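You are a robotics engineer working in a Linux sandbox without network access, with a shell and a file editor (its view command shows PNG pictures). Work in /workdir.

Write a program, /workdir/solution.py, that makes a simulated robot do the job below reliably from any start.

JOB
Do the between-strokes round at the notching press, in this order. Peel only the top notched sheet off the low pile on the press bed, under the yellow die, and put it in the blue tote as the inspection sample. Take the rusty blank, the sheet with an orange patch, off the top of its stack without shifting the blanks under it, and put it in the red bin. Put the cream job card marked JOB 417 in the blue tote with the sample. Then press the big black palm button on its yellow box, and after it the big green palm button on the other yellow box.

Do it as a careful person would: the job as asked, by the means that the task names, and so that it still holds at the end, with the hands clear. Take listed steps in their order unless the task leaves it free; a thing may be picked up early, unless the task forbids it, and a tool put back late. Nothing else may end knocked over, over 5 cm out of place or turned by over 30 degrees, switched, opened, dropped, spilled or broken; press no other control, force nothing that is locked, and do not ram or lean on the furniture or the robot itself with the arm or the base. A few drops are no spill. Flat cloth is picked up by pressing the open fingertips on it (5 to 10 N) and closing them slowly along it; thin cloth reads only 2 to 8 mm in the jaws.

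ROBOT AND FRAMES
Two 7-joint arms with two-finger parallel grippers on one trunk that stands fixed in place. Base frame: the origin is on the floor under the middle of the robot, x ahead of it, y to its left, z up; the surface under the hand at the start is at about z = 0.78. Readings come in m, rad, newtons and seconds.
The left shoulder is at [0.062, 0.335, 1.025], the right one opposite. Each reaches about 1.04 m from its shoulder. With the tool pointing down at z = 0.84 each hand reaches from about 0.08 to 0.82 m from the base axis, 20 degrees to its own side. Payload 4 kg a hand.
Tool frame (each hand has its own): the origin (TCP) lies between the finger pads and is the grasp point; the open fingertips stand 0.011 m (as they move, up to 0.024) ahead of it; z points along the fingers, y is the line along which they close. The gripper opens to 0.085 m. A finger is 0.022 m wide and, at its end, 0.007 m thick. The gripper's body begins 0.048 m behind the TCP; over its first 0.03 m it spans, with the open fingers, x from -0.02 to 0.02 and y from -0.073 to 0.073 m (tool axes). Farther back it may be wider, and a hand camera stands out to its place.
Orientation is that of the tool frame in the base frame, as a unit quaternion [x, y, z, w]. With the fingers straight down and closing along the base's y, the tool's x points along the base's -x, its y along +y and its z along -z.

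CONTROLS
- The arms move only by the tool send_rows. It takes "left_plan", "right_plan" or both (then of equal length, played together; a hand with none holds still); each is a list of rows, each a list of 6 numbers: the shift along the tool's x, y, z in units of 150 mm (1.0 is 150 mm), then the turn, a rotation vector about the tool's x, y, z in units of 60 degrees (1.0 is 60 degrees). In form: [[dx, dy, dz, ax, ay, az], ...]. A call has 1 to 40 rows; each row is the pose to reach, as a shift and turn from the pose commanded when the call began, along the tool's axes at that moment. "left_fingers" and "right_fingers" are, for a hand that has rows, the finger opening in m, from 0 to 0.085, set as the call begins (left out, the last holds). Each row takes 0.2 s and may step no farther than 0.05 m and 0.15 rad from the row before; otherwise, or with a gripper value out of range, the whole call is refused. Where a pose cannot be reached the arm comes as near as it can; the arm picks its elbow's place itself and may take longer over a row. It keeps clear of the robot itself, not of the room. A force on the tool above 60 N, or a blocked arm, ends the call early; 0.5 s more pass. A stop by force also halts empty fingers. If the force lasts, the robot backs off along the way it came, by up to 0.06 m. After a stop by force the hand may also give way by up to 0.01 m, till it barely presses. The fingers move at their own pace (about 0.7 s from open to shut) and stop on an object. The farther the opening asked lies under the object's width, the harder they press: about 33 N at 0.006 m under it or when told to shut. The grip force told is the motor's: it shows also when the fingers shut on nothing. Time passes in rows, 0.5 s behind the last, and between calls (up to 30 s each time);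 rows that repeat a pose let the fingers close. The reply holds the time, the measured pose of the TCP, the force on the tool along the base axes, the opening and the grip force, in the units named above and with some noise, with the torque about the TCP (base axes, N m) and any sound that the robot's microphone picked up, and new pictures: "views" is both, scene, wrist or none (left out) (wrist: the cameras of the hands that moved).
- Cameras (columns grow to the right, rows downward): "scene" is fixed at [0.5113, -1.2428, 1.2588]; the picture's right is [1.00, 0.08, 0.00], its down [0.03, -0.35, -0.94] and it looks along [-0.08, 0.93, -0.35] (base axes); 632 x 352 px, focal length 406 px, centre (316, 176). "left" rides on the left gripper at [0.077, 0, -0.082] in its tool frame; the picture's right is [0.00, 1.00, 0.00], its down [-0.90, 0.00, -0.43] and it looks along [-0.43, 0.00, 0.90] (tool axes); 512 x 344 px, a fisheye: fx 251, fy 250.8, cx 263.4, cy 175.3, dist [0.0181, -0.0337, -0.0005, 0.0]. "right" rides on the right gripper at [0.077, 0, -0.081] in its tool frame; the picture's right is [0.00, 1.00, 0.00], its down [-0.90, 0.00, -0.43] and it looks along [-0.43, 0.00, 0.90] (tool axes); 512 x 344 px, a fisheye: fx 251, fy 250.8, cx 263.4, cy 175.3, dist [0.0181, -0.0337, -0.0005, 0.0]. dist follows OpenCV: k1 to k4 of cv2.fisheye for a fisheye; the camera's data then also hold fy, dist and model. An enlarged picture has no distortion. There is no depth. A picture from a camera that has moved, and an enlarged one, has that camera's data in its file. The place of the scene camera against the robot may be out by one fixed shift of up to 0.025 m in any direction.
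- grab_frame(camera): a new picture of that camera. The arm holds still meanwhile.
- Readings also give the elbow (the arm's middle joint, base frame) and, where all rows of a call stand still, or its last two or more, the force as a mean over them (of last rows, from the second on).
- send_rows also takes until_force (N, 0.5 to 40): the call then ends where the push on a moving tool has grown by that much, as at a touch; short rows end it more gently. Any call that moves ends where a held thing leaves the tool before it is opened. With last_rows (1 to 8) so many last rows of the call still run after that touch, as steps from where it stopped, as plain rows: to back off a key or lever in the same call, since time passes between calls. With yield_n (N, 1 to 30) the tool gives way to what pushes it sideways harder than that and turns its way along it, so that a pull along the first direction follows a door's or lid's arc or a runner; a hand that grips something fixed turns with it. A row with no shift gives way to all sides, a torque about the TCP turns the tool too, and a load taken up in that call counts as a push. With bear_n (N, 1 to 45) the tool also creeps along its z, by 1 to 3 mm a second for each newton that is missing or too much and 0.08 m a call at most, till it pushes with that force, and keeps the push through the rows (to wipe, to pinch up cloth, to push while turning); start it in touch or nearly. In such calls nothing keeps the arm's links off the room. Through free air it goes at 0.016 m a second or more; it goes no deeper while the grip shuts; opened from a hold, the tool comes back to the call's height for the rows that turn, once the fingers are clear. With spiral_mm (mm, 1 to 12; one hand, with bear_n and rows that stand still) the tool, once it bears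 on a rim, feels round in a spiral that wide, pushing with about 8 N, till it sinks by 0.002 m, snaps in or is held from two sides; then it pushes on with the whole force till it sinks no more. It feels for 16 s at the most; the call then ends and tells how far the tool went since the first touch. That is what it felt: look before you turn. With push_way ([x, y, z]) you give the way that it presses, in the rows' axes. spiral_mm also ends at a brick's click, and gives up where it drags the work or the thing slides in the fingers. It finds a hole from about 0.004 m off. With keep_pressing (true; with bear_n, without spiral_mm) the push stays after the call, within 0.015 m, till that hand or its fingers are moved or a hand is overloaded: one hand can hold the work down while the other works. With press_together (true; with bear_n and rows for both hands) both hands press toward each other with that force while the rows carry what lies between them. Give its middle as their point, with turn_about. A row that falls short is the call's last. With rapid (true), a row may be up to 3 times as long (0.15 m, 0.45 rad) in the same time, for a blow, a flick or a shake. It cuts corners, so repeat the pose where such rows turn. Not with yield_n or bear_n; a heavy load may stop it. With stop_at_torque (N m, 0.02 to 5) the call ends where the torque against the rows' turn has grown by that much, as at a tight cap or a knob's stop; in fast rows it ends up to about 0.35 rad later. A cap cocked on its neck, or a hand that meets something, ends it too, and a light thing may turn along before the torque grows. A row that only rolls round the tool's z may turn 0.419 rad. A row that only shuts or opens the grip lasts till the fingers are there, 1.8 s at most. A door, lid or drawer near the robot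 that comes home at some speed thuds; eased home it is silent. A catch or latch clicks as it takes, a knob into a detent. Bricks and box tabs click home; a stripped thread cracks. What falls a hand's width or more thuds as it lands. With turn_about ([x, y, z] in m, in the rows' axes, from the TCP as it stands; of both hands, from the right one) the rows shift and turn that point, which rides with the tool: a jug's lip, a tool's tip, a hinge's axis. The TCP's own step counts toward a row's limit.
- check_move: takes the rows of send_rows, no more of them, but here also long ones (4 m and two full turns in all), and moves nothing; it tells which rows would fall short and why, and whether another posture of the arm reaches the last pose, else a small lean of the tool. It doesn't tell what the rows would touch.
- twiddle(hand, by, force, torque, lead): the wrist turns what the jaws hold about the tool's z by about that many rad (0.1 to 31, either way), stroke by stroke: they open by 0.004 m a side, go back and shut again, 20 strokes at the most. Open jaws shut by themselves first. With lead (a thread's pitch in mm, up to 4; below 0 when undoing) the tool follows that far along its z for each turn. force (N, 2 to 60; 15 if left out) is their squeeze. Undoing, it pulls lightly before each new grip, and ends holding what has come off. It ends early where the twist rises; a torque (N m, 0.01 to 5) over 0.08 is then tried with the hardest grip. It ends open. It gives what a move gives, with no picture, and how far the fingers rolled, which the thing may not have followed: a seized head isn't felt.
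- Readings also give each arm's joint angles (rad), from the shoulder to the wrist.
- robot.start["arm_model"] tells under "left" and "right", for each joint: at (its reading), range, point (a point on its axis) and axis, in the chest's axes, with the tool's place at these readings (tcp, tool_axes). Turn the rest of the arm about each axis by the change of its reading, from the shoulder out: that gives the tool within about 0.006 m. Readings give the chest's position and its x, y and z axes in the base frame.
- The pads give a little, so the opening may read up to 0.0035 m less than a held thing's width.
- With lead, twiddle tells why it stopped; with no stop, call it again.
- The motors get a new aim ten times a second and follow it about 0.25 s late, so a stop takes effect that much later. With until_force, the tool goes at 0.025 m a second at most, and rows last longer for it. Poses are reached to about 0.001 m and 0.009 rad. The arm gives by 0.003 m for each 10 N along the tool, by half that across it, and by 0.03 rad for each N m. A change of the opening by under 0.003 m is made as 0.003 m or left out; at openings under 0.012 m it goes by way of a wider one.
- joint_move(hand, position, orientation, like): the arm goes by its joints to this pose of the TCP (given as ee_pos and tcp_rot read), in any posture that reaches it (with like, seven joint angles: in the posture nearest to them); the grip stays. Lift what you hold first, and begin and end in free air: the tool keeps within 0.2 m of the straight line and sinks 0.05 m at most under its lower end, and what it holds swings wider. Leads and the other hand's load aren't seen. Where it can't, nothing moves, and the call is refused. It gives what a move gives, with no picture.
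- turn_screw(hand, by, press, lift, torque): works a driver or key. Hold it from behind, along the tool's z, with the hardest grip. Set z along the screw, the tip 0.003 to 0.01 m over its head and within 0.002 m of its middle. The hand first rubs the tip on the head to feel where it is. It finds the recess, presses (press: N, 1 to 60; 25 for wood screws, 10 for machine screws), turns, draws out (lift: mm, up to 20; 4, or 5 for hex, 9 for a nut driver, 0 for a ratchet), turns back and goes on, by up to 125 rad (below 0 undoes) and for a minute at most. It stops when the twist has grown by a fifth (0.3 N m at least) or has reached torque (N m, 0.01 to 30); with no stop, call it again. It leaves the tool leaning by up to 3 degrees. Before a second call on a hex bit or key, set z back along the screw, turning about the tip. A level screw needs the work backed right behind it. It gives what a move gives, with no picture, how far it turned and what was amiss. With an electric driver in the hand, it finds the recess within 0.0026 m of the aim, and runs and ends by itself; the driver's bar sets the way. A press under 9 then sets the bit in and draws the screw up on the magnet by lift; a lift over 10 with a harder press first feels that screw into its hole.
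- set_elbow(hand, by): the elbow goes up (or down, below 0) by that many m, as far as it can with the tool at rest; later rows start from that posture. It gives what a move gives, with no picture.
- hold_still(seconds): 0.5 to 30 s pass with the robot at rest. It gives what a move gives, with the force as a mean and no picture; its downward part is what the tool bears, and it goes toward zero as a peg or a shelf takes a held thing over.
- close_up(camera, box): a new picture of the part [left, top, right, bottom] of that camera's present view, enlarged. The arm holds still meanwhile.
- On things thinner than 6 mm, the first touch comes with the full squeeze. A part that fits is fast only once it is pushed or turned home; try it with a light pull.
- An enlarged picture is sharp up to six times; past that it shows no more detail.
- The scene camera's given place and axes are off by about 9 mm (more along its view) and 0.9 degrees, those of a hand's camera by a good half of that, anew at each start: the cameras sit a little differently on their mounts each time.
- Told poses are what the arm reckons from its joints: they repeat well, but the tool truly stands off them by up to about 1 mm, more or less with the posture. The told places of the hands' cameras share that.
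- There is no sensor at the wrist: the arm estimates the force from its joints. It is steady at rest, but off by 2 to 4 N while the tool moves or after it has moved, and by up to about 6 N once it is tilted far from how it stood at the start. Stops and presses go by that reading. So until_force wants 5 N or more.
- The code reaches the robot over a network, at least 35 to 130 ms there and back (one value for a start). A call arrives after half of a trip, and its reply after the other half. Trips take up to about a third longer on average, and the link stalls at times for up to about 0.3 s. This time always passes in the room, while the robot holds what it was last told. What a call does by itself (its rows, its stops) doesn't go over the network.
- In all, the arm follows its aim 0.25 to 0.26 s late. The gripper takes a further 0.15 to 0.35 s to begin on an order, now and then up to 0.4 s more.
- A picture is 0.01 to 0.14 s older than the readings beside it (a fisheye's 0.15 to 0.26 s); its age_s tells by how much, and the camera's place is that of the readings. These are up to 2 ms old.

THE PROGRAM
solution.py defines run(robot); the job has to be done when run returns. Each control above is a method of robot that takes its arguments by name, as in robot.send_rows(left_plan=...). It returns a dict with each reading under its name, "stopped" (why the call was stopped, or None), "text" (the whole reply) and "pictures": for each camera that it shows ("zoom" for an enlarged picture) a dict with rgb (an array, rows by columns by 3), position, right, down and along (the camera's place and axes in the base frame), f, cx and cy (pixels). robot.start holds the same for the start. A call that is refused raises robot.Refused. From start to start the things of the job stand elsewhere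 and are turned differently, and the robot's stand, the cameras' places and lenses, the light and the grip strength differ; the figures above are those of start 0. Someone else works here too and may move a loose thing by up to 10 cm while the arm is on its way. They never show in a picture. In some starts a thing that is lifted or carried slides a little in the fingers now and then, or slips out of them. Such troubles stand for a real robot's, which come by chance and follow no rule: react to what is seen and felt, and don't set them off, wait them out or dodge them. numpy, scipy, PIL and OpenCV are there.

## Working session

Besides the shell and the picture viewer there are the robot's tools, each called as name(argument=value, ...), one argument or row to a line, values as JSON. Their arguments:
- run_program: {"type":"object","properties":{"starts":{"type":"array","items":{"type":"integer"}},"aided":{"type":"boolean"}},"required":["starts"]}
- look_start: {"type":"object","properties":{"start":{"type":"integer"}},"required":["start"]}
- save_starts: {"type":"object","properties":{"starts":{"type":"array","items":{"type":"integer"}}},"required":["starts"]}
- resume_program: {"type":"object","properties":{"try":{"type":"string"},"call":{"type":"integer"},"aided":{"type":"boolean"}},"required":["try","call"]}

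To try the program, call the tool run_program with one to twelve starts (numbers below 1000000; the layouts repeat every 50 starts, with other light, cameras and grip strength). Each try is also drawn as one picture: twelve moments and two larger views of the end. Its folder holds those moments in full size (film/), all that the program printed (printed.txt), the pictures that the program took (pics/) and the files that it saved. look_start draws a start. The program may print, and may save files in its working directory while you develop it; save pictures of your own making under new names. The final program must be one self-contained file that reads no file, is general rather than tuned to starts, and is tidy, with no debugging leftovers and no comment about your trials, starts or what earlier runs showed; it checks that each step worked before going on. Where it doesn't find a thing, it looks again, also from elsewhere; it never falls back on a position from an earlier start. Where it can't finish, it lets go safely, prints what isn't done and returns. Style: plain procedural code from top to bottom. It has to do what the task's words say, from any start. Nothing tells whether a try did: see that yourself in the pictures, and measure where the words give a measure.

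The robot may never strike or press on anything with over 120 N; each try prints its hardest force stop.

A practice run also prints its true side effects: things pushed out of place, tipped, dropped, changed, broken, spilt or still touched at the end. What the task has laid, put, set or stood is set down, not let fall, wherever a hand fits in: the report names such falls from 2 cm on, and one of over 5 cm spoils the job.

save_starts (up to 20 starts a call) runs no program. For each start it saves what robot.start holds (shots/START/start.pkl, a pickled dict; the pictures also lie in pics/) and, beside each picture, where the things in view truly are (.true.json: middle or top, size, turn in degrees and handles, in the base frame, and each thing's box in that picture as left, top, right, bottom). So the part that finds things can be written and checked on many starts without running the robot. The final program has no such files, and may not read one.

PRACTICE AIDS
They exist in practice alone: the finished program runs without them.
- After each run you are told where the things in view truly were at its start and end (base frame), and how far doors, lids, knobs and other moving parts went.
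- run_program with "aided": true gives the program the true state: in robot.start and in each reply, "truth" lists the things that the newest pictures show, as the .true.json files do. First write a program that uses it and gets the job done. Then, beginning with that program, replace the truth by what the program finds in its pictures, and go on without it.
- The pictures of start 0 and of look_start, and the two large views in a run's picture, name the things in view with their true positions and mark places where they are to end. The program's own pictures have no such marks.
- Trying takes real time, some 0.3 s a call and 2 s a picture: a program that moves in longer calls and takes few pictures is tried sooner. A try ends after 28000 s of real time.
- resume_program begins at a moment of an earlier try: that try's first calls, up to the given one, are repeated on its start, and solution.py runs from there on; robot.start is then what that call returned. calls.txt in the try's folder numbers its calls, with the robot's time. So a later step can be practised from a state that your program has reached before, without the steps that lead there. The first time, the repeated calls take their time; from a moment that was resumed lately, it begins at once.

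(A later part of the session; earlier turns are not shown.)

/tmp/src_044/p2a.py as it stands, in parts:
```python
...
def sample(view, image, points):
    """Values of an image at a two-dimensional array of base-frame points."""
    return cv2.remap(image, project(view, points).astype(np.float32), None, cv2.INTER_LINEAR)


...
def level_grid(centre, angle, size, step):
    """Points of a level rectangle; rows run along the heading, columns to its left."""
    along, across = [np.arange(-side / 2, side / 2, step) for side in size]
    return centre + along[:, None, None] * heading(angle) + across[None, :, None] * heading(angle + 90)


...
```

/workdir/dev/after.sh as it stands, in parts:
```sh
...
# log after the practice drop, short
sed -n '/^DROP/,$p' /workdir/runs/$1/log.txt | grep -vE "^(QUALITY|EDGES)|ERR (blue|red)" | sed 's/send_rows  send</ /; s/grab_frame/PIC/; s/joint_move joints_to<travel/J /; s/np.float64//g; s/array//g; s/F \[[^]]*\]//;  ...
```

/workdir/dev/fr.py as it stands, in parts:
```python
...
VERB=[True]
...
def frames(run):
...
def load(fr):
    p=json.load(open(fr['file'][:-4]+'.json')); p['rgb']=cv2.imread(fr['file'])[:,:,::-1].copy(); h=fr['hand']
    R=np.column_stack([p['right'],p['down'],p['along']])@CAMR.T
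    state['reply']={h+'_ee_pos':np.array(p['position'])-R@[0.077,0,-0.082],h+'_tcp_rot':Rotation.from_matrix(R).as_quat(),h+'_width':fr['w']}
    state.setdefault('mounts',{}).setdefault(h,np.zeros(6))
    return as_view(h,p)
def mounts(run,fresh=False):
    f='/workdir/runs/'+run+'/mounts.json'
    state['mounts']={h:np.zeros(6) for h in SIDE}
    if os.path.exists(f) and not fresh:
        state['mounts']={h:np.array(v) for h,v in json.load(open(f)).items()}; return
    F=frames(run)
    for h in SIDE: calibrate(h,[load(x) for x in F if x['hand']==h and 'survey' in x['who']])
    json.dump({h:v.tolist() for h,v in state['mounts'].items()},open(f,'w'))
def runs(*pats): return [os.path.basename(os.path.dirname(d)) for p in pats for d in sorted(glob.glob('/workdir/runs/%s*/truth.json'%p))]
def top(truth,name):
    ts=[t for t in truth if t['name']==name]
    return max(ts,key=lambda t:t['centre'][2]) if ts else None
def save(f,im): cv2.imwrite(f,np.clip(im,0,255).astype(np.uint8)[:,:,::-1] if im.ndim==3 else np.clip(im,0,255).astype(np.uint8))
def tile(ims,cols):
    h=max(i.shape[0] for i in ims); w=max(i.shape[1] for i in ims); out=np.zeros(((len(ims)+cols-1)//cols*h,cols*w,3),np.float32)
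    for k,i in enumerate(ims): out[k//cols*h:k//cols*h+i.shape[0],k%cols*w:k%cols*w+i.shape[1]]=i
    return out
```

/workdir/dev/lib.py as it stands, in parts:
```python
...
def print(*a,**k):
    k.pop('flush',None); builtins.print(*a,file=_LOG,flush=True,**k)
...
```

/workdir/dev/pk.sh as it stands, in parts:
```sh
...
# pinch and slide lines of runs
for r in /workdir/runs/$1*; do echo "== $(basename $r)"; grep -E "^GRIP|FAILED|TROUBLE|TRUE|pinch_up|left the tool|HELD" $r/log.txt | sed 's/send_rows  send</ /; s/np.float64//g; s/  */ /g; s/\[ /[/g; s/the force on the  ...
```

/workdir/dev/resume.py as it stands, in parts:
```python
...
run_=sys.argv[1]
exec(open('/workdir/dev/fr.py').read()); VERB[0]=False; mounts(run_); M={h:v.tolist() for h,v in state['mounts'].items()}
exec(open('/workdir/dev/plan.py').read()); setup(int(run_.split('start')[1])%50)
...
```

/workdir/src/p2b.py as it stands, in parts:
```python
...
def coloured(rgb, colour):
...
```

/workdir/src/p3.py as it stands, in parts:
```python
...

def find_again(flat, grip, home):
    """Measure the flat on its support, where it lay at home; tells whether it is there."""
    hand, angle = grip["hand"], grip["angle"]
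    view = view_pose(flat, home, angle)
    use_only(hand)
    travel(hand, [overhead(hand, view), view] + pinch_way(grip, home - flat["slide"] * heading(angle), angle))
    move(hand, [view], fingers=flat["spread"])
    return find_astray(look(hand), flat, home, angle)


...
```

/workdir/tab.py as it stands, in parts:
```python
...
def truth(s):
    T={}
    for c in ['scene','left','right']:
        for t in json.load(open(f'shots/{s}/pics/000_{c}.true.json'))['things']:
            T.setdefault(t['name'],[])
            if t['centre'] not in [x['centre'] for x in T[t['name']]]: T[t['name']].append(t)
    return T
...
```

run_program(
  starts=[245,247,248,249,250,251],
  aided=true,
)

```text
start 245: the program ran to its end; ended at 489 s after 213 calls; force stops 0; side effects: job card was dropped, not set down; job card was let fall 7 cm into its place; picture: runs/057_start245/film.png
truly, at the start (base frame, m): notched sheet middle [0.819, -0.203, 0.787], turned -77.0 degrees; dispatch tote middle [0.343, -0.675, 0.84], turned -118.0 degrees; rusty blank middle [0.702, 0.234, 0.88], turned -90.0 degrees; reject bin middle [0.326, 0.027, 0.843], turned -1.0 degrees; job card middle [0.3, -0.324, 0.811], turned -90.0 degrees; black palm button middle [0.535, -0.02, 0.849], slid to -0.0 (shut 0.0, open 0.006); green palm button middle [0.535, -0.4, 0.849], slid to -0.0 (shut 0.0, open 0.006); sanding block middle [0.3, -0.324, 0.795], turned -90.0 degrees; counter reset button middle [0.515, 0.155, 0.852], slid to -0.0 (shut 0.0, open 0.005); mode selector middle [0.53, 0.25, 0.854], turned to 0.0 degrees (shut 0.0, open 60.0)
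truly, at the end (base frame, m): notched sheet middle [0.819, -0.203, 0.787], turned -77.0 degrees; dispatch tote middle [0.343, -0.675, 0.84], turned -118.0 degrees; rusty blank middle [0.331, 0.027, 0.784], turned -91.0 degrees; reject bin middle [0.326, 0.027, 0.843], turned -1.0 degrees; job card middle [0.279, -0.297, 0.811], turned -91.0 degrees; black palm button middle [0.535, -0.02, 0.849], slid to -0.0 (shut 0.0, open 0.006); green palm button middle [0.535, -0.4, 0.849], slid to -0.0 (shut 0.0, open 0.006); big spanner middle [0.255, 0.674, 0.785], turned -88.0 degrees; marker pen middle [0.35, 0.65, 0.789], turned -82.0 degrees; sanding block middle [0.305, -0.294, 0.795], turned -97.0 degrees
truly, parts that move: black palm button slides from 0 (shut) to 6 (open) mm: -0 at the start, -0 to -0 on the way, -0 at the end; green palm button slides from 0 (shut) to 6 (open) mm: -0 at the start, -0 to -0 on the way, -0 at the end; counter reset button slides from 0 (shut) to 5 (open) mm: -0 at the start, -0 to -0 on the way, -0 at the end; mode selector turns from 0 (shut) to 60 (open) degrees: 0 at the start, 0 to 0 on the way, 0 at the end; stop button slides from 0 (shut) to 5 (open) mm: -0 at the start, -0 to -0 on the way, -0 at the end; start button slides from 0 (shut) to 5 (open) mm: -0 at the start, -0 to -0 on the way, -0 at the end; emergency stop knob slides from 0 (shut) to 8 (open) mm: 0 at the start, 0 to 0 on the way, 0 at the end; mains isolator turns from 0 (shut) to 90 (open) degrees: 90 at the start, 90 to 90 on the way, 90 at the end
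The round is done.

start 247: the program ran to its end; ended at 397 s after 166 calls; force stops 0; side effects: none; picture: runs/057_start247/film.png
truly, at the start (base frame, m): notched sheet middle [0.819, -0.153, 0.787], turned -77.0 degrees; dispatch tote middle [0.343, -0.564, 0.84], turned 153.0 degrees; rusty blank middle [0.702, 0.284, 0.88], turned -90.0 degrees; reject bin middle [0.29, 0.22, 0.842], turned -166.0 degrees; job card middle [0.3, -0.162, 0.811], turned -90.0 degrees; black palm button middle [0.535, 0.03, 0.849], slid to -0.0 (shut 0.0, open 0.006); green palm button middle [0.535, -0.35, 0.849], slid to -0.0 (shut 0.0, open 0.006); counter reset button middle [0.515, 0.205, 0.852], slid to -0.0 (shut 0.0, open 0.005); mode selector middle [0.53, 0.3, 0.854], turned to 0.0 degrees (shut 0.0, open 60.0)
truly, at the end (base frame, m): notched sheet middle [0.819, -0.153, 0.787], turned -77.0 degrees; dispatch tote middle [0.343, -0.564, 0.84], turned 153.0 degrees; rusty blank middle [0.289, 0.22, 0.784], turned -76.0 degrees; reject bin middle [0.29, 0.22, 0.843], turned -166.0 degrees; job card middle [0.586, -0.118, 0.781], turned -59.0 degrees; black palm button middle [0.535, 0.03, 0.849], slid to -0.0 (shut 0.0, open 0.006); green palm button middle [0.535, -0.35, 0.849], slid to -0.0 (shut 0.0, open 0.006); notched sheet middle [0.807, -0.147, 0.781], turned -82.0 degrees; notched sheet middle [0.81, -0.148, 0.783], turned -81.0 degrees; notched sheet middle [0.813, -0.149, 0.784], turned -80.0 degrees; notched sheet middle [0.812, -0.146, 0.783], turned -82.0 degrees; notched sheet middle [0.811, -0.144, 0.782], turned -84.0 degrees; notched sheet middle [0.815, -0.147, 0.785], turned -81.0 degrees; notched sheet middle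 [0.817, -0.15, 0.786], turned -79.0 degrees; steel offcut middle [0.927, -0.356, 0.788], turned -90.0 degrees; steel blank middle [0.967, -0.156, 0.915], turned -90.0 degrees
truly, parts that move: black palm button slides from 0 (shut) to 6 (open) mm: -0 at the start, -0 to -0 on the way, -0 at the end; green palm button slides from 0 (shut) to 6 (open) mm: -0 at the start, -0 to -0 on the way, -0 at the end; counter reset button slides from 0 (shut) to 5 (open) mm: -0 at the start, -0 to -0 on the way, -0 at the end; mode selector turns from 0 (shut) to 60 (open) degrees: 0 at the start, 0 to 0 on the way, 0 at the end; stop button slides from 0 (shut) to 5 (open) mm: -0 at the start, -0 to -0 on the way, -0 at the end; start button slides from 0 (shut) to 5 (open) mm: -0 at the start, -0 to -0 on the way, -0 at the end; emergency stop knob slides from 0 (shut) to 8 (open) mm: 0 at the start, 0 to 0 on the way, 0 at the end; mains isolator turns from 0 (shut) to 90 (open) degrees: 90 at the start, 90 to 90 on the way, 90 at the end
The round is done.

start 248: the program ran to its end; ended at 515 s after 220 calls; force stops 0; side effects: job card on the floor; job card was dropped, not set down; job card was let fall 19 cm into its place; picture: runs/057_start248/film.png
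truly, at the start (base frame, m): notched sheet middle [0.819, -0.203, 0.787], turned -77.0 degrees; dispatch tote middle [0.355, -0.646, 0.84], turned 7.0 degrees; rusty blank middle [0.702, 0.234, 0.88], turned -90.0 degrees; reject bin middle [0.332, -0.002, 0.842], turned -110.0 degrees; job card middle [0.3, -0.28, 0.811], turned -90.0 degrees; black palm button middle [0.535, -0.02, 0.849], slid to -0.0 (shut 0.0, open 0.006); green palm button middle [0.535, -0.4, 0.849], slid to -0.0 (shut 0.0, open 0.006); counter reset button middle [0.515, 0.155, 0.852], slid to -0.0 (shut 0.0, open 0.005); mode selector middle [0.53, 0.25, 0.854], turned to 0.0 degrees (shut 0.0, open 60.0); sanding block middle [0.3, -0.28, 0.795], turned -90.0 degrees; steel blank middle [0.702, 0.234, 0.879], turned -91.0 degrees; steel blank middle [0.702, 0.234, 0.878], turned -91.0 degrees; stop button middle [0.52, 0.315, 0.852], slid to -0.0 (shut 0.0, open 0.005); steel blank middle [0.701, 0.235, 0.875], turned -92.0 degrees; steel blank middle [0.702, 0.235, 0.876], turned -91.0 degrees; strapped blank bundle middle [0.703, 0.236, 0.859], turned -92.0 degrees
truly, at the end (base frame, m): notched sheet middle [0.819, -0.203, 0.787], turned -77.0 degrees; dispatch tote middle [0.355, -0.646, 0.84], turned 7.0 degrees; rusty blank middle [0.334, 0.002, 0.784], turned 160.0 degrees; reject bin middle [0.332, -0.003, 0.843], turned -110.0 degrees; black palm button middle [0.535, -0.02, 0.849], slid to -0.0 (shut 0.0, open 0.006); green palm button middle [0.535, -0.4, 0.849], slid to -0.0 (shut 0.0, open 0.006); big spanner middle [0.255, 0.674, 0.785], turned -88.0 degrees; marker pen middle [0.35, 0.65, 0.789], turned -82.0 degrees; sanding block middle [0.3, -0.293, 0.795],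 turned -90.0 degrees
truly, parts that move: black palm button slides from 0 (shut) to 6 (open) mm: -0 at the start, -0 to -0 on the way, -0 at the end; green palm button slides from 0 (shut) to 6 (open) mm: -0 at the start, -0 to -0 on the way, -0 at the end; counter reset button slides from 0 (shut) to 5 (open) mm: -0 at the start, -0 to -0 on the way, -0 at the end; mode selector turns from 0 (shut) to 60 (open) degrees: 0 at the start, 0 to 0 on the way, 0 at the end; stop button slides from 0 (shut) to 5 (open) mm: -0 at the start, -0 to -0 on the way, -0 at the end; start button slides from 0 (shut) to 5 (open) mm: -0 at the start, -0 to -0 on the way, -0 at the end; emergency stop knob slides from 0 (shut) to 8 (open) mm: 0 at the start, 0 to 0 on the way, 0 at the end; mains isolator turns from 0 (shut) to 90 (open) degrees: 90 at the start, 90 to 90 on the way, 90 at the end
The round is done.

start 249: the program ran to its end; ended at 474 s after 195 calls; force stops 0; side effects: job card was dropped, not set down; job card was let fall 14 cm into its place; picture: runs/057_start249/film.png
truly, at the start (base frame, m): notched sheet middle [0.819, -0.203, 0.787], turned -77.0 degrees; dispatch tote middle [0.423, -0.224, 0.841], turned 99.0 degrees; rusty blank middle [0.702, 0.234, 0.88], turned -90.0 degrees; reject bin middle [0.348, 0.35, 0.842], turned -99.0 degrees; job card middle [0.3, 0.033, 0.811], turned -90.0 degrees; black palm button middle [0.535, -0.02, 0.849], slid to -0.0 (shut 0.0, open 0.006); green palm button middle [0.535, -0.4, 0.849], slid to -0.0 (shut 0.0, open 0.006); counter reset button middle [0.515, 0.155, 0.852], slid to -0.0 (shut 0.0, open 0.005); mode selector middle [0.53, 0.25, 0.854], turned to 0.0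 degrees (shut 0.0, open 60.0); stop button middle [0.52, 0.315, 0.852], slid to -0.0 (shut 0.0, open 0.005); sanding block middle [0.3, 0.033, 0.795], turned -90.0 degrees; steel blank middle [0.702, 0.234, 0.879], turned -91.0 degrees; steel blank middle [0.702, 0.234, 0.879], turned -91.0 degrees; steel blank middle [0.702, 0.234, 0.878], turned -91.0 degrees; steel blank middle [0.702, 0.234, 0.877], turned -91.0 degrees; steel blank middle [0.701, 0.235, 0.875], turned -92.0 degrees
truly, at the end (base frame, m): notched sheet middle [0.819, -0.203, 0.787], turned -77.0 degrees; dispatch tote middle [0.423, -0.224, 0.841], turned 99.0 degrees; rusty blank middle [0.348, 0.352, 0.784], turned -9.0 degrees; reject bin middle [0.348, 0.35, 0.843], turned -99.0 degrees; job card middle [0.243, 0.035, 0.781], turned -92.0 degrees; black palm button middle [0.535, -0.02, 0.849], slid to -0.0 (shut 0.0, open 0.006); green palm button middle [0.535, -0.4, 0.849], slid to -0.0 (shut 0.0, open 0.006); big spanner middle [0.255, 0.674, 0.785], turned -88.0 degrees; marker pen middle [0.35, 0.65, 0.789], turned -82.0 degrees
truly, parts that move: black palm button slides from 0 (shut) to 6 (open) mm: -0 at the start, -0 to -0 on the way, -0 at the end; green palm button slides from 0 (shut) to 6 (open) mm: -0 at the start, -0 to -0 on the way, -0 at the end; counter reset button slides from 0 (shut) to 5 (open) mm: -0 at the start, -0 to -0 on the way, -0 at the end; mode selector turns from 0 (shut) to 60 (open) degrees: 0 at the start, 0 to 0 on the way, 0 at the end; stop button slides from 0 (shut) to 5 (open) mm: -0 at the start, -0 to -0 on the way, -0 at the end; start button slides from 0 (shut) to 5 (open) mm: -0 at the start, -0 to -0 on the way, -0 at the end;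 emergency stop knob slides from 0 (shut) to 8 (open) mm: 0 at the start, 0 to 0 on the way, 0 at the end; mains isolator turns from 0 (shut) to 90 (open) degrees: 90 at the start, 90 to 90 on the way, 90 at the end
The round is done.

start 250: the program ran to its end; ended at 362 s after 168 calls; force stops 0; side effects: none; picture: runs/057_start250/film.png
truly, at the start (base frame, m): notched sheet middle [0.869, -0.153, 0.787], turned -77.0 degrees; dispatch tote middle [0.415, -0.668, 0.84], turned 27.0 degrees; rusty blank middle [0.752, 0.284, 0.88], turned -90.0 degrees; reject bin middle [0.361, -0.059, 0.842], turned 71.0 degrees; job card middle [0.35, -0.267, 0.811], turned -90.0 degrees; black palm button middle [0.585, 0.03, 0.849], slid to -0.0 (shut 0.0, open 0.006); green palm button middle [0.585, -0.35, 0.849], slid to -0.0 (shut 0.0, open 0.006); counter reset button middle [0.565, 0.205, 0.852], slid to -0.0 (shut 0.0, open 0.005); mode selector middle [0.58, 0.3, 0.854], turned to 0.0 degrees (shut 0.0, open 60.0); sanding block middle [0.35, -0.267, 0.795], turned -90.0 degrees; stop button middle [0.57, 0.365, 0.852], slid to -0.0 (shut 0.0, open 0.005); steel blank middle [0.752, 0.284, 0.879], turned -91.0 degrees; steel blank middle [0.752, 0.284, 0.879], turned -91.0 degrees; steel blank middle [0.752, 0.284, 0.878], turned -91.0 degrees; steel blank middle [0.751, 0.285, 0.875], turned -92.0 degrees; steel blank middle [0.752, 0.285, 0.876], turned -91.0 degrees
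truly, at the end (base frame, m): notched sheet middle [0.869, -0.153, 0.787], turned -77.0 degrees; dispatch tote middle [0.415, -0.668, 0.84], turned 27.0 degrees; rusty blank middle [0.36, -0.063, 0.784], turned 159.0 degrees; reject bin middle [0.361, -0.059, 0.843], turned 71.0 degrees; job card middle [0.464, -0.642, 0.785], turned -152.0 degrees; black palm button middle [0.585, 0.03, 0.849], slid to -0.0 (shut 0.0, open 0.006); green palm button middle [0.585, -0.35, 0.849], slid to -0.0 (shut 0.0, open 0.006); mains isolator middle [0.48, -0.83, 0.863], turned to 90.0 degrees (shut 0.0, open 90.0); big spanner middle [0.305, 0.724, 0.785], turned -88.0 degrees; marker pen middle [0.4, 0.7, 0.789], turned -82.0 degrees
truly, parts that move: black palm button slides from 0 (shut) to 6 (open) mm: -0 at the start, -0 to -0 on the way, -0 at the end; green palm button slides from 0 (shut) to 6 (open) mm: -0 at the start, -0 to -0 on the way, -0 at the end; counter reset button slides from 0 (shut) to 5 (open) mm: -0 at the start, -0 to -0 on the way, -0 at the end; mode selector turns from 0 (shut) to 60 (open) degrees: 0 at the start, 0 to 0 on the way, 0 at the end; stop button slides from 0 (shut) to 5 (open) mm: -0 at the start, -0 to -0 on the way, -0 at the end; start button slides from 0 (shut) to 5 (open) mm: -0 at the start, -0 to -0 on the way, -0 at the end; emergency stop knob slides from 0 (shut) to 8 (open) mm: 0 at the start, 0 to 0 on the way, 0 at the end; mains isolator turns from 0 (shut) to 90 (open) degrees: 90 at the start, 90 to 90 on the way, 90 at the end
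The round is done.

start 251: the program ran to its end; ended at 455 s after 188 calls; force stops 0; side effects: job card was dropped, not set down; job card was let fall 7 cm into its place; picture: runs/057_start251/film.png
truly, at the start (base frame, m): notched sheet middle [0.819, -0.153, 0.787], turned -77.0 degrees; dispatch tote middle [0.33, -0.59, 0.84], turned 8.0 degrees; rusty blank middle [0.702, 0.284, 0.88], turned -90.0 degrees; reject bin middle [0.316, 0.354, 0.842], turned 137.0 degrees; job card middle [0.338, -0.09, 0.811], turned -90.0 degrees; black palm button middle [0.535, 0.03, 0.849], slid to -0.0 (shut 0.0, open 0.006); green palm button middle [0.535, -0.35, 0.849], slid to -0.0 (shut 0.0, open 0.006); counter reset button middle [0.515, 0.205, 0.852], slid to -0.0 (shut 0.0, open 0.005); mode selector middle [0.53, 0.3, 0.854], turned to 0.0 degrees (shut 0.0, open 60.0); stop button middle [0.52, 0.365, 0.852], slid to -0.0 (shut 0.0, open 0.005); sanding block middle [0.338, -0.09, 0.795], turned -90.0 degrees
truly, at the end (base frame, m): notched sheet middle [0.819, -0.153, 0.787], turned -77.0 degrees; dispatch tote middle [0.33, -0.59, 0.84], turned 8.0 degrees; rusty blank middle [0.329, 0.365, 0.784], turned 44.0 degrees; reject bin middle [0.314, 0.357, 0.843], turned 136.0 degrees; job card middle [0.348, -0.127, 0.811], turned -93.0 degrees; black palm button middle [0.535, 0.03, 0.849], slid to -0.0 (shut 0.0, open 0.006); green palm button middle [0.535, -0.35, 0.849], slid to -0.0 (shut 0.0, open 0.006); big spanner middle [0.255, 0.724, 0.785], turned -88.0 degrees; marker pen middle [0.35, 0.7, 0.789], turned -82.0 degrees
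truly, parts that move: black palm button slides from 0 (shut) to 6 (open) mm: -0 at the start, -0 to -0 on the way, -0 at the end; green palm button slides from 0 (shut) to 6 (open) mm: -0 at the start, -0 to -0 on the way, -0 at the end; counter reset button slides from 0 (shut) to 5 (open) mm: -0 at the start, -0 to -0 on the way, -0 at the end; mode selector turns from 0 (shut) to 60 (open) degrees: 0 at the start, 0 to 0 on the way, 0 at the end; stop button slides from 0 (shut) to 5 (open) mm: -0 at the start, -0 to -0 on the way, -0 at the end; start button slides from 0 (shut) to 5 (open) mm: -0 at the start, -0 to -0 on the way, -0 at the end; emergency stop knob slides from 0 (shut) to 8 (open) mm: 0 at the start, 0 to 0 on the way, 0 at the end; mains isolator turns from 0 (shut) to 90 (open) degrees: 90 at the start, 90 to 90 on the way, 90 at the end
The round is done.
```

```bash
cd /workdir; for s in 245 247 248 249 250 251; do echo "== $s"; grep -E "^(DROP|RECOVERED|FAILED|FETCH|STRAY|TROUBLE)|TRUE (job|sand)" runs/057_start$s/log.txt | sed 's/np.float64//g; s/array//g; s/  */ /g; s/\(\.[0-9][0-9][0-9]\)[0-9]*/\1/g' | cut -c1-150; done
```

```text
== 245
DROP rusty blank 1 [0.636 0.196 1.078]
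RECOVERED rusty blank
 TRUE job card [0.3, -0.304, 0.811] -90.0 tilt 0
 TRUE job card [0.298, -0.31, 0.811] -91.0 tilt 0
 TRUE job card [0.3, -0.304, 0.811] -90.0 tilt 0
 TRUE job card [0.299, -0.31, 0.811] -89.0 tilt 0
DROP job card 0 [ 0.296 -0.269 1.037]
 TRUE job card [0.279, -0.297, 0.811] -91.0 tilt 0
 TRUE sanding block [0.305, -0.294, 0.795] -97.0 tilt 0
STRAY [ 0.118 5.789 5.366 -0.101]
STRAY [-0.049 5.906 4.468 0.992]
STRAY [ 1.169 6.016 -0.543 4.435]
STRAY [0.228 4.755 3.522 4.137]
STRAY [ 5.577 -0.016 0.080 6.336]
STRAY [ 5.642 -0.042 0.075 6.147]
STRAY [ 3.025 5.148 -0.475 5.078]
STRAY [5.058 0. 1.015 3.672]
STRAY [5.572 0.909 0.013 4.180]
STRAY [ 1.981 3.751 3.676 -0.007]
STRAY [3.595 3.837 0.461 4.181]
STRAY [ 0.061 6.038 5.463 -0.073]
STRAY [1.245 4.214 0.126 5.035]
FAILED the job card was not found
== 247
DROP rusty blank 2 [0.633 0.246 1.105]
RECOVERED rusty blank
 TRUE job card [0.319, -0.162, 0.811] -90.0 tilt 0
DROP job card 2 [ 0.355 -0.162 1.048 ]
 TRUE job card [0.377, -0.16, 0.781] -89.0 tilt 0
 TRUE sanding block [0.308, -0.163, 0.795] -89.0 tilt 0
STRAY [5.157 5.125 2.895 5.311]
FETCH (([ 0.377, -0.159, 0.782 ]), (90.0)) (([ 0.584, -0.119, 0.782 ]), (120.0)) (([ 0.584, -0.119, 0.782 ]), (120.0)) right 270
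 TRUE job card [0.586, -0.118, 0.781] -59.0 tilt 0
STRAY [4.487 4.728 4.827 3.827]
STRAY [0. 5.413 5.365 4.362]
FAILED the job card slipped and could not be taken again
== 248
DROP rusty blank 1 [0.638 0.195 1.078 ]
RECOVERED rusty blank
 TRUE job card [0.3, -0.299, 0.811] -90.0 tilt 0
 TRUE job card [0.299, -0.294, 0.811] -90.0 tilt 0
 TRUE job card [0.301, -0.301, 0.811] -90.0 tilt 0
 TRUE job card [0.3, -0.295, 0.811] -90.0 tilt 0
 TRUE job card [0.3, -0.299, 0.811] -90.0 tilt 0
DROP job card 2 [ 0.299 -0.345 1.084]
 TRUE job card [0.217, -0.328, 0.001] -16.0 tilt 0
 TRUE sanding block [0.3, -0.293, 0.795] -90.0 tilt 0
STRAY [ 0.485 5.178 5.051 -0.417]
STRAY [0.299 5.109 2.595 4.032]
STRAY [4.825 0.075 0.168 5.670]
STRAY [0.395 4.702 4.241 3.836]
STRAY [5.836 0.126 0.046 5.98 ]
STRAY [5.325 0.059 0.010 5.883]
STRAY [ 3.272 3.814 -0.498 5.355]
STRAY [3.853 2.105 2.903 0.175]
STRAY [ 1.046 5.957 4.872 -0.131]
STRAY [ 2.147 4.055 3.588 -0.007]
STRAY [ 6.317 0.372 -0.047 4.592]
STRAY [1.23 5.144 0.587 5.447]
STRAY [ 4.146 2.576 -0.475 3.299]
FAILED the job card was not found
== 249
DROP rusty blank 2 [0.643 0.195 1.107 ]
RECOVERED rusty blank
 TRUE job card [0.319, 0.034, 0.811] -91.0 tilt 0
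DROP job card 2 [0.356 0.033 1.047]
 TRUE job card [0.243, 0.035, 0.781] -92.0 tilt 180
 TRUE sanding block [0.322, 0.034, 0.795] -89.0 tilt 0
STRAY [1.051 4.765 4.313 4.646]
STRAY [0.168 5.205 0.307 5.882]
STRAY [ 1.991 6.024 -1.133 4.711]
STRAY [1.859 6.018 4.804 0.953]
STRAY [5.127 3.567 4.917 0.207]
STRAY [5.179 3.153 0.350 4.144 ]
STRAY [ 3.632 6.191 -0.915 5.057]
STRAY [3.643 0.407 0.057 3.760]
STRAY [5.779 0.971 0.411 4.416]
STRAY [-0.107 2.425 2.950 3.523]
STRAY [5.932 0.697 0.215 4.274]
STRAY [5.382 0.646 0.190 4.580]
STRAY [4.742 0.849 0.577 4.862]
FAILED the job card was not found
== 250
DROP rusty blank 0 [0.688 0.246 1.051]
RECOVERED rusty blank
 TRUE job card [0.35, -0.287, 0.811] -90.0 tilt 0
 TRUE job card [0.35, -0.282, 0.811] -91.0 tilt 0
DROP job card 1 [ 0.347 -0.329 1.058]
 TRUE job card [0.377, -0.311, 0.811] -88.0 tilt 0
 TRUE sanding block [0.351, -0.277, 0.795] -90.0 tilt 0
 TRUE job card [0.349, -0.284, 0.811] -90.0 tilt 0
 TRUE job card [0.473, -0.637, 1.105] -148.0 tilt 80
 TRUE job card [0.464, -0.642, 0.785] -152.0 tilt 0
RECOVERED job card
== 251
DROP rusty blank 2 [0.642 0.249 1.106]
RECOVERED rusty blank
 TRUE job card [0.338, -0.109, 0.811] -90.0 tilt 0
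DROP job card 0 [ 0.335 -0.155 1.030]
 TRUE job card [0.348, -0.127, 0.811] -93.0 tilt 0
 TRUE sanding block [0.338, -0.1, 0.795] -92.0 tilt 0
STRAY [6.171 0.004 5.955 0.050]
STRAY [0.373 4.601 0.250 5.472]
STRAY [ 3.448 3.835 -0.505 5.558]
STRAY [0.294 4.187 4.003 4.903]
STRAY [ 2.175 5.874 -0.985 6.025]
STRAY [ 4.073 4.440 -0.086 5.185]
STRAY [0.264 5.759 4.503 3.445]
STRAY [3.917 0.701 1.897 1.105]
STRAY [1.023 4.979 4.087 0.086]
STRAY [ 4.711 -0.319 4.784 0.104]
STRAY [0. 4.624 0.531 4.921]
STRAY [1.104 4.373 0.396 4.281]
STRAY [0.823 4.073 3.412 0.416]
FAILED the job card was not found
```

```bash
cd /workdir; cat > /tmp/lag.py <<'E'
import re,glob,numpy as np,collections
# slides: commanded tool travel against true travel of the flat
R=collections.defaultdict(list)
for f in sorted(glob.glob('/workdir/runs/05[1-7]*/log.txt')):
    L=open(f).read().split('\n'); pos={}; trav=None
    sl=[]
    for i,l in enumerate(L):
        m=re.match(r' *\d+ +[\d.]+ [lr] send_rows +send<slide_to<draw_out \[([^\]]*)\]',l)
        if m: sl.append(np.array(m[1].split(),float))
        m=re.match(r' *ERR (job card|notched sheet|rusty blank)',l)
        m=re.match(r' *TRUE (job card|notched sheet|rusty blank) \[([^\]]*)\]',l)
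        if m:
            p=np.array(m[2].split(','),float)
            if len(sl)>=3 and m[1] in pos and abs(p[2]-pos[m[1]][2])<0.002:
                R[m[1]].append((1000*np.linalg.norm((sl[-2]-sl[-3])[:2]),1000*np.linalg.norm((p-pos[m[1]])[:2]),f.split('/')[-2]))
            sl=[]; pos[m[1]]=p
for n,v in R.items(): print(n,[(round(a),round(b)) for a,b,_ in v])
E
python /tmp/lag.py
for r in runs/05[1-7]*; do awk '/slide_to<draw_out/&&/touch/{n++} /pinch_up/{if(n)printf "%d ",n; n=0} END{printf "| "}' $r/log.txt; done; echo
sed -n '/RECOVERED rusty/,/^DROP/p' runs/057_start248/log.txt | grep -E "slide_to|TRUE|ERR job" | sed 's/send_rows  send</ /; s/  */ /g' | cut -c1-110 | head -40
```

```text
notched sheet [(13, 9), (5, 4), (6, 7), (5, 6), (27, 25), (15, 9), (6, 5), (16, 11), (5, 3), (15, 12), (6, 3), (8, 6), (6, 5), (6, 7), (6, 4), (16, 10), (7, 3), (42, 32), (13, 8), (6, 5), (40, 25), (18, 11), (6, 4), (42, 29), (16, 12), (5, 3), (9, 7), (7, 5), (7, 4), (7, 6), (7, 6), (5, 5), (15, 10), (5, 3), (15, 9), (5, 5)]
job card [(6, 7), (5, 6), (5, 5), (6, 5), (6, 5), (6, 5), (5, 4), (5, 5), (5, 5), (5, 6), (6, 6), (4, 5), (5, 6), (5, 5), (6, 6), (5, 6), (6, 6), (6, 6), (8, 7), (7, 6), (5, 4), (5, 5), (40, 39)]
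rusty blank [(16, 10), (7, 5), (13, 9), (7, 5), (5, 4), (6, 6), (6, 5), (7, 5), (9, 8), (5, 3), (5, 4), (5, 5), (6, 3), (9, 7), (12, 6), (5, 4), (11, 6), (5, 5), (13, 9), (17, 15), (7, 5), (22, 19), (5, 5), (14, 15), (18, 17), (14, 10), (21, 14), (10, 6)]
| | | | | | | | | | | | | | | | | | | | | | | | | | | | | | | | | | | | | | | 
 ERR job card [1.1 1. ] 0.3
119 273.1 r move<slide_to [ 0.301 -0.2688 0.8474] F [-0.7 -0.1 -0.7] w 0.0305 0.0 
120 275.0 r touch<slide_to [ 0.3012 -0.2687 0.8383] F [-0.2 1.7 0.9] w 0.0305 0.3 the force on the tool change
121 276.2 r slide_to<draw_out [ 0.3013 -0.2686 0.8381] F [-0.3 2.2 3.9] w 0.0305 0.1 
122 278.3 r slide_to<draw_out [ 0.301 -0.2877 0.8379] F [-0.9 3.9 5. ] w 0.0305 0.1 
123 279.3 r slide_to<draw_out [ 0.3007 -0.2883 0.8615] F [ 0.9 0.5 -1.7] w 0.0305 0.1 
 ERR job card [1.2 8.1] 0.3
 TRUE job card [0.3, -0.299, 0.811] -90.0 tilt 0
 ERR job card [0.6 0.8] 0.3
 TRUE job card [0.299, -0.294, 0.811] -90.0 tilt 0
 ERR job card [1.4 1.8] 0.3
 ERR job card [1.4 1.6] 0.3
141 315.5 r move<slide_to [ 0.3013 -0.2825 0.8476] F [0.9 1.4 0.2] w 0.03 0.1 
142 317.5 r touch<slide_to [ 0.3011 -0.2818 0.8382] F [0.2 1.2 0.4] w 0.03 0.4 the force on the tool change
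143 318.6 r slide_to<draw_out [ 0.3011 -0.2816 0.8379] F [0.2 1. 5.5] w 0.03 0.0 
144 320.0 r slide_to<draw_out [ 0.303 -0.289 0.8379] F [-1.5 2. 5.8] w 0.03 0.0 
145 320.9 r slide_to<draw_out [ 0.3024 -0.2888 0.8617] F [-0.3 0.8 -2. ] w 0.03 0.1 
 ERR job card [-0. 6.1] 0.3
 TRUE job card [0.301, -0.301, 0.811] -90.0 tilt 0
 ERR job card [0.8 0.6] 0.3
149 325.9 r move<slide_to [ 0.3016 -0.2902 0.8484] F [0.9 0.7 0.9] w 0.03 0.1 
150 328.0 r touch<slide_to [ 0.3023 -0.2903 0.838 ] F [-0.8 0.9 0.8] w 0.03 0.1 the force on the tool change
151 329.2 r slide_to<draw_out [ 0.3023 -0.2905 0.8378] F [-1.6 1.9 6.3] w 0.03 0.2 
152 330.6 r slide_to<draw_out [ 0.3014 -0.2834 0.8376] F [ 0.8 -0.2 6.2] w 0.03 0.1 
153 331.6 r slide_to<draw_out [ 0.3012 -0.2832 0.8612] F [ 1.6 1.4 -0.9] w 0.03 0.0 
 ERR job card [ 1.4 -2.3] 0.3
 TRUE job card [0.3, -0.295, 0.811] -90.0 tilt 0
 ERR job card [1. 1.5] 0.3
157 336.6 r move<slide_to [ 0.3011 -0.2831 0.8481] F [-0.1 1.1 -0.2] w 0.03 0.0 
158 338.7 r touch<slide_to [ 0.3011 -0.2832 0.8382] F [-1.3 0.7 0.6] w 0.03 0.0 the force on the tool change
159 339.8 r slide_to<draw_out [ 0.3015 -0.2832 0.8379] F [-1.9 1.1 5.2] w 0.03 0.4 
160 341.2 r slide_to<draw_out [ 0.3012 -0.2877 0.838 ] F [-0.2 3. 2.8] w 0.03 0.1 
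161 342.1 r slide_to<draw_out [ 0.3012 -0.2887 0.8614] F [-0.7 0. -1.2] w 0.03 0.2 
 ERR job card [1.1 3.7] 0.3
 TRUE job card [0.3, -0.299, 0.811] -90.0 tilt 0
 ERR job card [0.6 0.9] -0.7
```

```bash
cd /workdir; cat > /tmp/c.py <<'E'
exec(open('/workdir/dev/fr.py').read())
exec(open('/workdir/src/p3.py').read())
VERB[0]=False
ims=[]
for r in runs('054_start22[56]','056','057'):
    mounts(r)
    F=frames(r); n=0
    for fr in F:
        if not ('draw_out' in fr['who'] or 'find_again' in fr['who']): continue
        t=top(fr['truth'],'job card'); c=top(fr['truth'],'sanding block')
        if not t or not c or t['centre'][2]<0.8: continue
        v=load(fr)
        if np.linalg.norm(v['at'][:2]-t['centre'][:2])>0.15: continue
        n+=1
        if n>1 and 'find_again' not in fr['who']: continue
        g=level_grid(np.array([*c['centre'][:2],0.81]),0,(0.2,0.2),0.001)
        im=sample(v,v['rgb'],g)[::-1,::-1].copy(); m=coloured(cv2.GaussianBlur(im,(0,0),0.7),'tan')
        im2=im.copy(); im2[m]=(255,0,255)
        cv2.putText(im,r[4:].replace('start','')+('A' if 'find_again' in fr['who'] else ''),(2,12),0,0.4,(255,255,0))
        ims+=[im,im2]
save('/tmp/c.png',tile(ims,8))
E
python /tmp/c.py
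```

```text
(no output)
```

View /tmp/c.png

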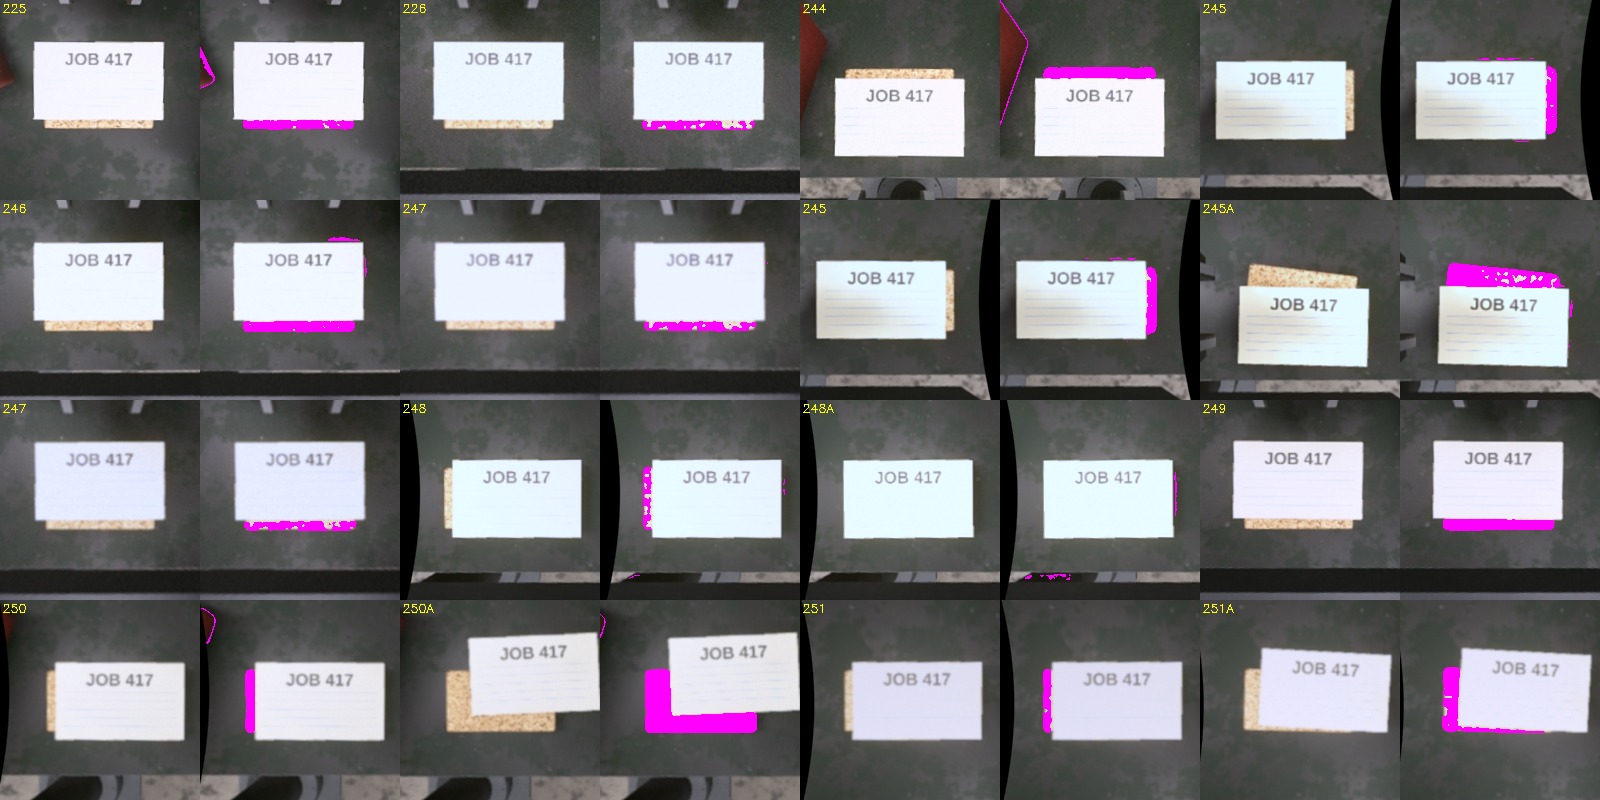

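```bash
cd /workdir; sed -n '/RECOVERED rusty/,/^DROP/p' runs/057_start248/log.txt | grep -vE "^(QUAL|EDGES)|ERR (blue|red)" | sed 's/send_rows  send</ /; s/  */ /g' | cut -c1-150 | sed -n 12,62p; python - <<'E'
import json
T=json.load(open('/workdir/runs/057_start248/truth.json'))
for k in sorted(T,key=int):
    t={x['name']:x for x in T[k]['truth']}
    if 'sanding block' in t and int(k)>110: print(k,T[k]['who'][1],t['sanding block']['centre'],t.get('job card',{}).get('centre'))
E
```

```text
121 276.2 r slide_to<draw_out [ 0.3013 -0.2686 0.8381] F [-0.3 2.2 3.9] w 0.0305 0.1 
122 278.3 r slide_to<draw_out [ 0.301 -0.2877 0.8379] F [-0.9 3.9 5. ] w 0.0305 0.1 
123 279.3 r slide_to<draw_out [ 0.3007 -0.2883 0.8615] F [ 0.9 0.5 -1.7] w 0.0305 0.1 
124 280.8 r move<draw_out [ 0.301 -0.3897 0.9218] F [ 0.8 1.5 -0.4] w 0.0305 0.2 
 ERR job card [1.2 8.1] 0.3
126 281.9 r grab_frame look<draw_out<transfer [ 0.3011 -0.3895 0.9217] F [ 0.7 1.6 -0.1] w 0.0305 0.1 
 TRUE job card [0.3, -0.299, 0.811] -90.0 tilt 0
 ERR job card [0.6 0.8] 0.3
127 288.8 r move<pinch_up [ 0.3017 -0.3805 0.846 ] F [-0.8 0.7 -0.4] w 0.0305 0.2 
128 290.3 r move<pinch_up [ 0.3005 -0.3592 0.8252] F [ 0. 1.3 -0.4] w 0.0305 0.0 
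129 292.2 r touch<pinch_up [ 0.3011 -0.3591 0.8173] F [-0.5 1.2 1.2] w 0.0307 0.2 the force on the tool change
130 293.4 r pinch_up<transfer [ 0.3011 -0.3594 0.8167] F [-1. 1. 5.2] w 0.0312 1.2 
131 295.1 r pinch_up<transfer [ 0.3012 -0.3567 0.8204] F [ 0.2 3.1 11.4] w 0.0208 23.4 
132 296.2 r send_rows pinch_up<transfer<transfer [ 0.3007 -0.3455 0.9252] F [-1. 2.4 -1.9] w 0.0 17.7 the held thing left the tool
133 298.1 r pinch_up<transfer [ 0.3007 -0.3456 0.9253] F [-1. 2.3 -1.9] w 0.03 0.1 
134 299.9 r pinch_up<transfer [ 0.3008 -0.3805 0.936 ] F [-1.4 2.7 0.2] w 0.03 0.1 
135 303.4 r move<rise [ 0.3015 -0.381 1.1306] F [-0.6 0.5 -0.9] w 0.03 0.0 
136 309.2 r joint_move joints_to<travel<find_again [ 0.3016 -0.3894 1.1299] F [ 0.2 0.6 -0.5] w 0.03 0.0 [-0.6 -0.3 -0.2 1.8 -0.1 1.4 1.9] 
137 311.2 r move<find_again [ 0.3003 -0.3906 0.9221] F [ 0.3 1.4 -0.2] w 0.03 0.2 
138 312.1 r move<find_again [ 0.302 -0.389 0.922] F [-0.5 0.8 -0.8] w 0.03 0.0 
140 313.2 r grab_frame look<find_again<transfer [ 0.3019 -0.3891 0.9221] F [-0.4 0.9 -0.7] w 0.03 0.2 
 TRUE job card [0.299, -0.294, 0.811] -90.0 tilt 0
 ERR job card [1.4 1.8] 0.3
 ERR job card [1.4 1.6] 0.3
141 315.5 r move<slide_to [ 0.3013 -0.2825 0.8476] F [0.9 1.4 0.2] w 0.03 0.1 
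142 317.5 r touch<slide_to [ 0.3011 -0.2818 0.8382] F [0.2 1.2 0.4] w 0.03 0.4 the force on the tool change
143 318.6 r slide_to<draw_out [ 0.3011 -0.2816 0.8379] F [0.2 1. 5.5] w 0.03 0.0 
144 320.0 r slide_to<draw_out [ 0.303 -0.289 0.8379] F [-1.5 2. 5.8] w 0.03 0.0 
145 320.9 r slide_to<draw_out [ 0.3024 -0.2888 0.8617] F [-0.3 0.8 -2. ] w 0.03 0.1 
146 322.5 r move<draw_out [ 0.3007 -0.3894 0.9209] F [-0.9 1.9 -0.8] w 0.03 0.0 
 ERR job card [-0. 6.1] 0.3
148 323.5 r grab_frame look<draw_out<transfer [ 0.3007 -0.3895 0.9209] F [-0.9 1.9 -0.7] w 0.03 0.2 
 TRUE job card [0.301, -0.301, 0.811] -90.0 tilt 0
 ERR job card [0.8 0.6] 0.3
149 325.9 r move<slide_to [ 0.3016 -0.2902 0.8484] F [0.9 0.7 0.9] w 0.03 0.1 
150 328.0 r touch<slide_to [ 0.3023 -0.2903 0.838 ] F [-0.8 0.9 0.8] w 0.03 0.1 the force on the tool change
151 329.2 r slide_to<draw_out [ 0.3023 -0.2905 0.8378] F [-1.6 1.9 6.3] w 0.03 0.2 
152 330.6 r slide_to<draw_out [ 0.3014 -0.2834 0.8376] F [ 0.8 -0.2 6.2] w 0.03 0.1 
153 331.6 r slide_to<draw_out [ 0.3012 -0.2832 0.8612] F [ 1.6 1.4 -0.9] w 0.03 0.0 
154 333.2 r move<draw_out [ 0.302 -0.3891 0.9218] F [ 0. 1.6 -1.2] w 0.03 0.1 
 ERR job card [ 1.4 -2.3] 0.3
156 334.2 r grab_frame look<draw_out<transfer [ 0.302 -0.3894 0.9218] F [ 0.1 1.8 -1.3] w 0.03 0.0 
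 TRUE job card [0.3, -0.295, 0.811] -90.0 tilt 0
 ERR job card [1. 1.5] 0.3
157 336.6 r move<slide_to [ 0.3011 -0.2831 0.8481] F [-0.1 1.1 -0.2] w 0.03 0.0 
158 338.7 r touch<slide_to [ 0.3011 -0.2832 0.8382] F [-1.3 0.7 0.6] w 0.03 0.0 the force on the tool change
159 339.8 r slide_to<draw_out [ 0.3015 -0.2832 0.8379] F [-1.9 1.1 5.2] w 0.03 0.4 
160 341.2 r slide_to<draw_out [ 0.3012 -0.2877 0.838 ] F [-0.2 3. 2.8] w 0.03 0.1 
161 342.1 r slide_to<draw_out [ 0.3012 -0.2887 0.8614] F [-0.7 0. -1.2] w 0.03 0.2 
162 343.7 r move<draw_out [ 0.3022 -0.3894 0.9223] F [ 0.1 2.1 -0.4] w 0.03 0.0 
 ERR job card [1.1 3.7] 0.3
114 approach [0.3, -0.28, 0.795] [0.3, -0.28, 0.811]
118 approach [0.3, -0.28, 0.795] [0.3, -0.28, 0.811]
126 draw_out [0.3, -0.28, 0.795] [0.3, -0.299, 0.811]
140 find_again [0.3, -0.283, 0.795] [0.299, -0.294, 0.811]
148 draw_out [0.3, -0.283, 0.795] [0.301, -0.301, 0.811]
156 draw_out [0.3, -0.283, 0.795] [0.3, -0.295, 0.811]
164 draw_out [0.3, -0.283, 0.795] [0.3, -0.299, 0.811]
178 find_again [0.3, -0.293, 0.795] [0.217, -0.328, 0.001]
182 look_from [0.3, -0.293, 0.795] [0.217, -0.328, 0.001]
205 look_from [0.3, -0.293, 0.795] [0.217, -0.328, 0.001]
211 look_from [0.3, -0.293, 0.795] [0.217, -0.328, 0.001]
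214 look_from [0.3, -0.293, 0.795] [0.217, -0.328, 0.001]
217 look_from [0.3, -0.293, 0.795] [0.217, -0.328, 0.001]
220 look_from [0.3, -0.293, 0.795] [0.217, -0.328, 0.001]
```

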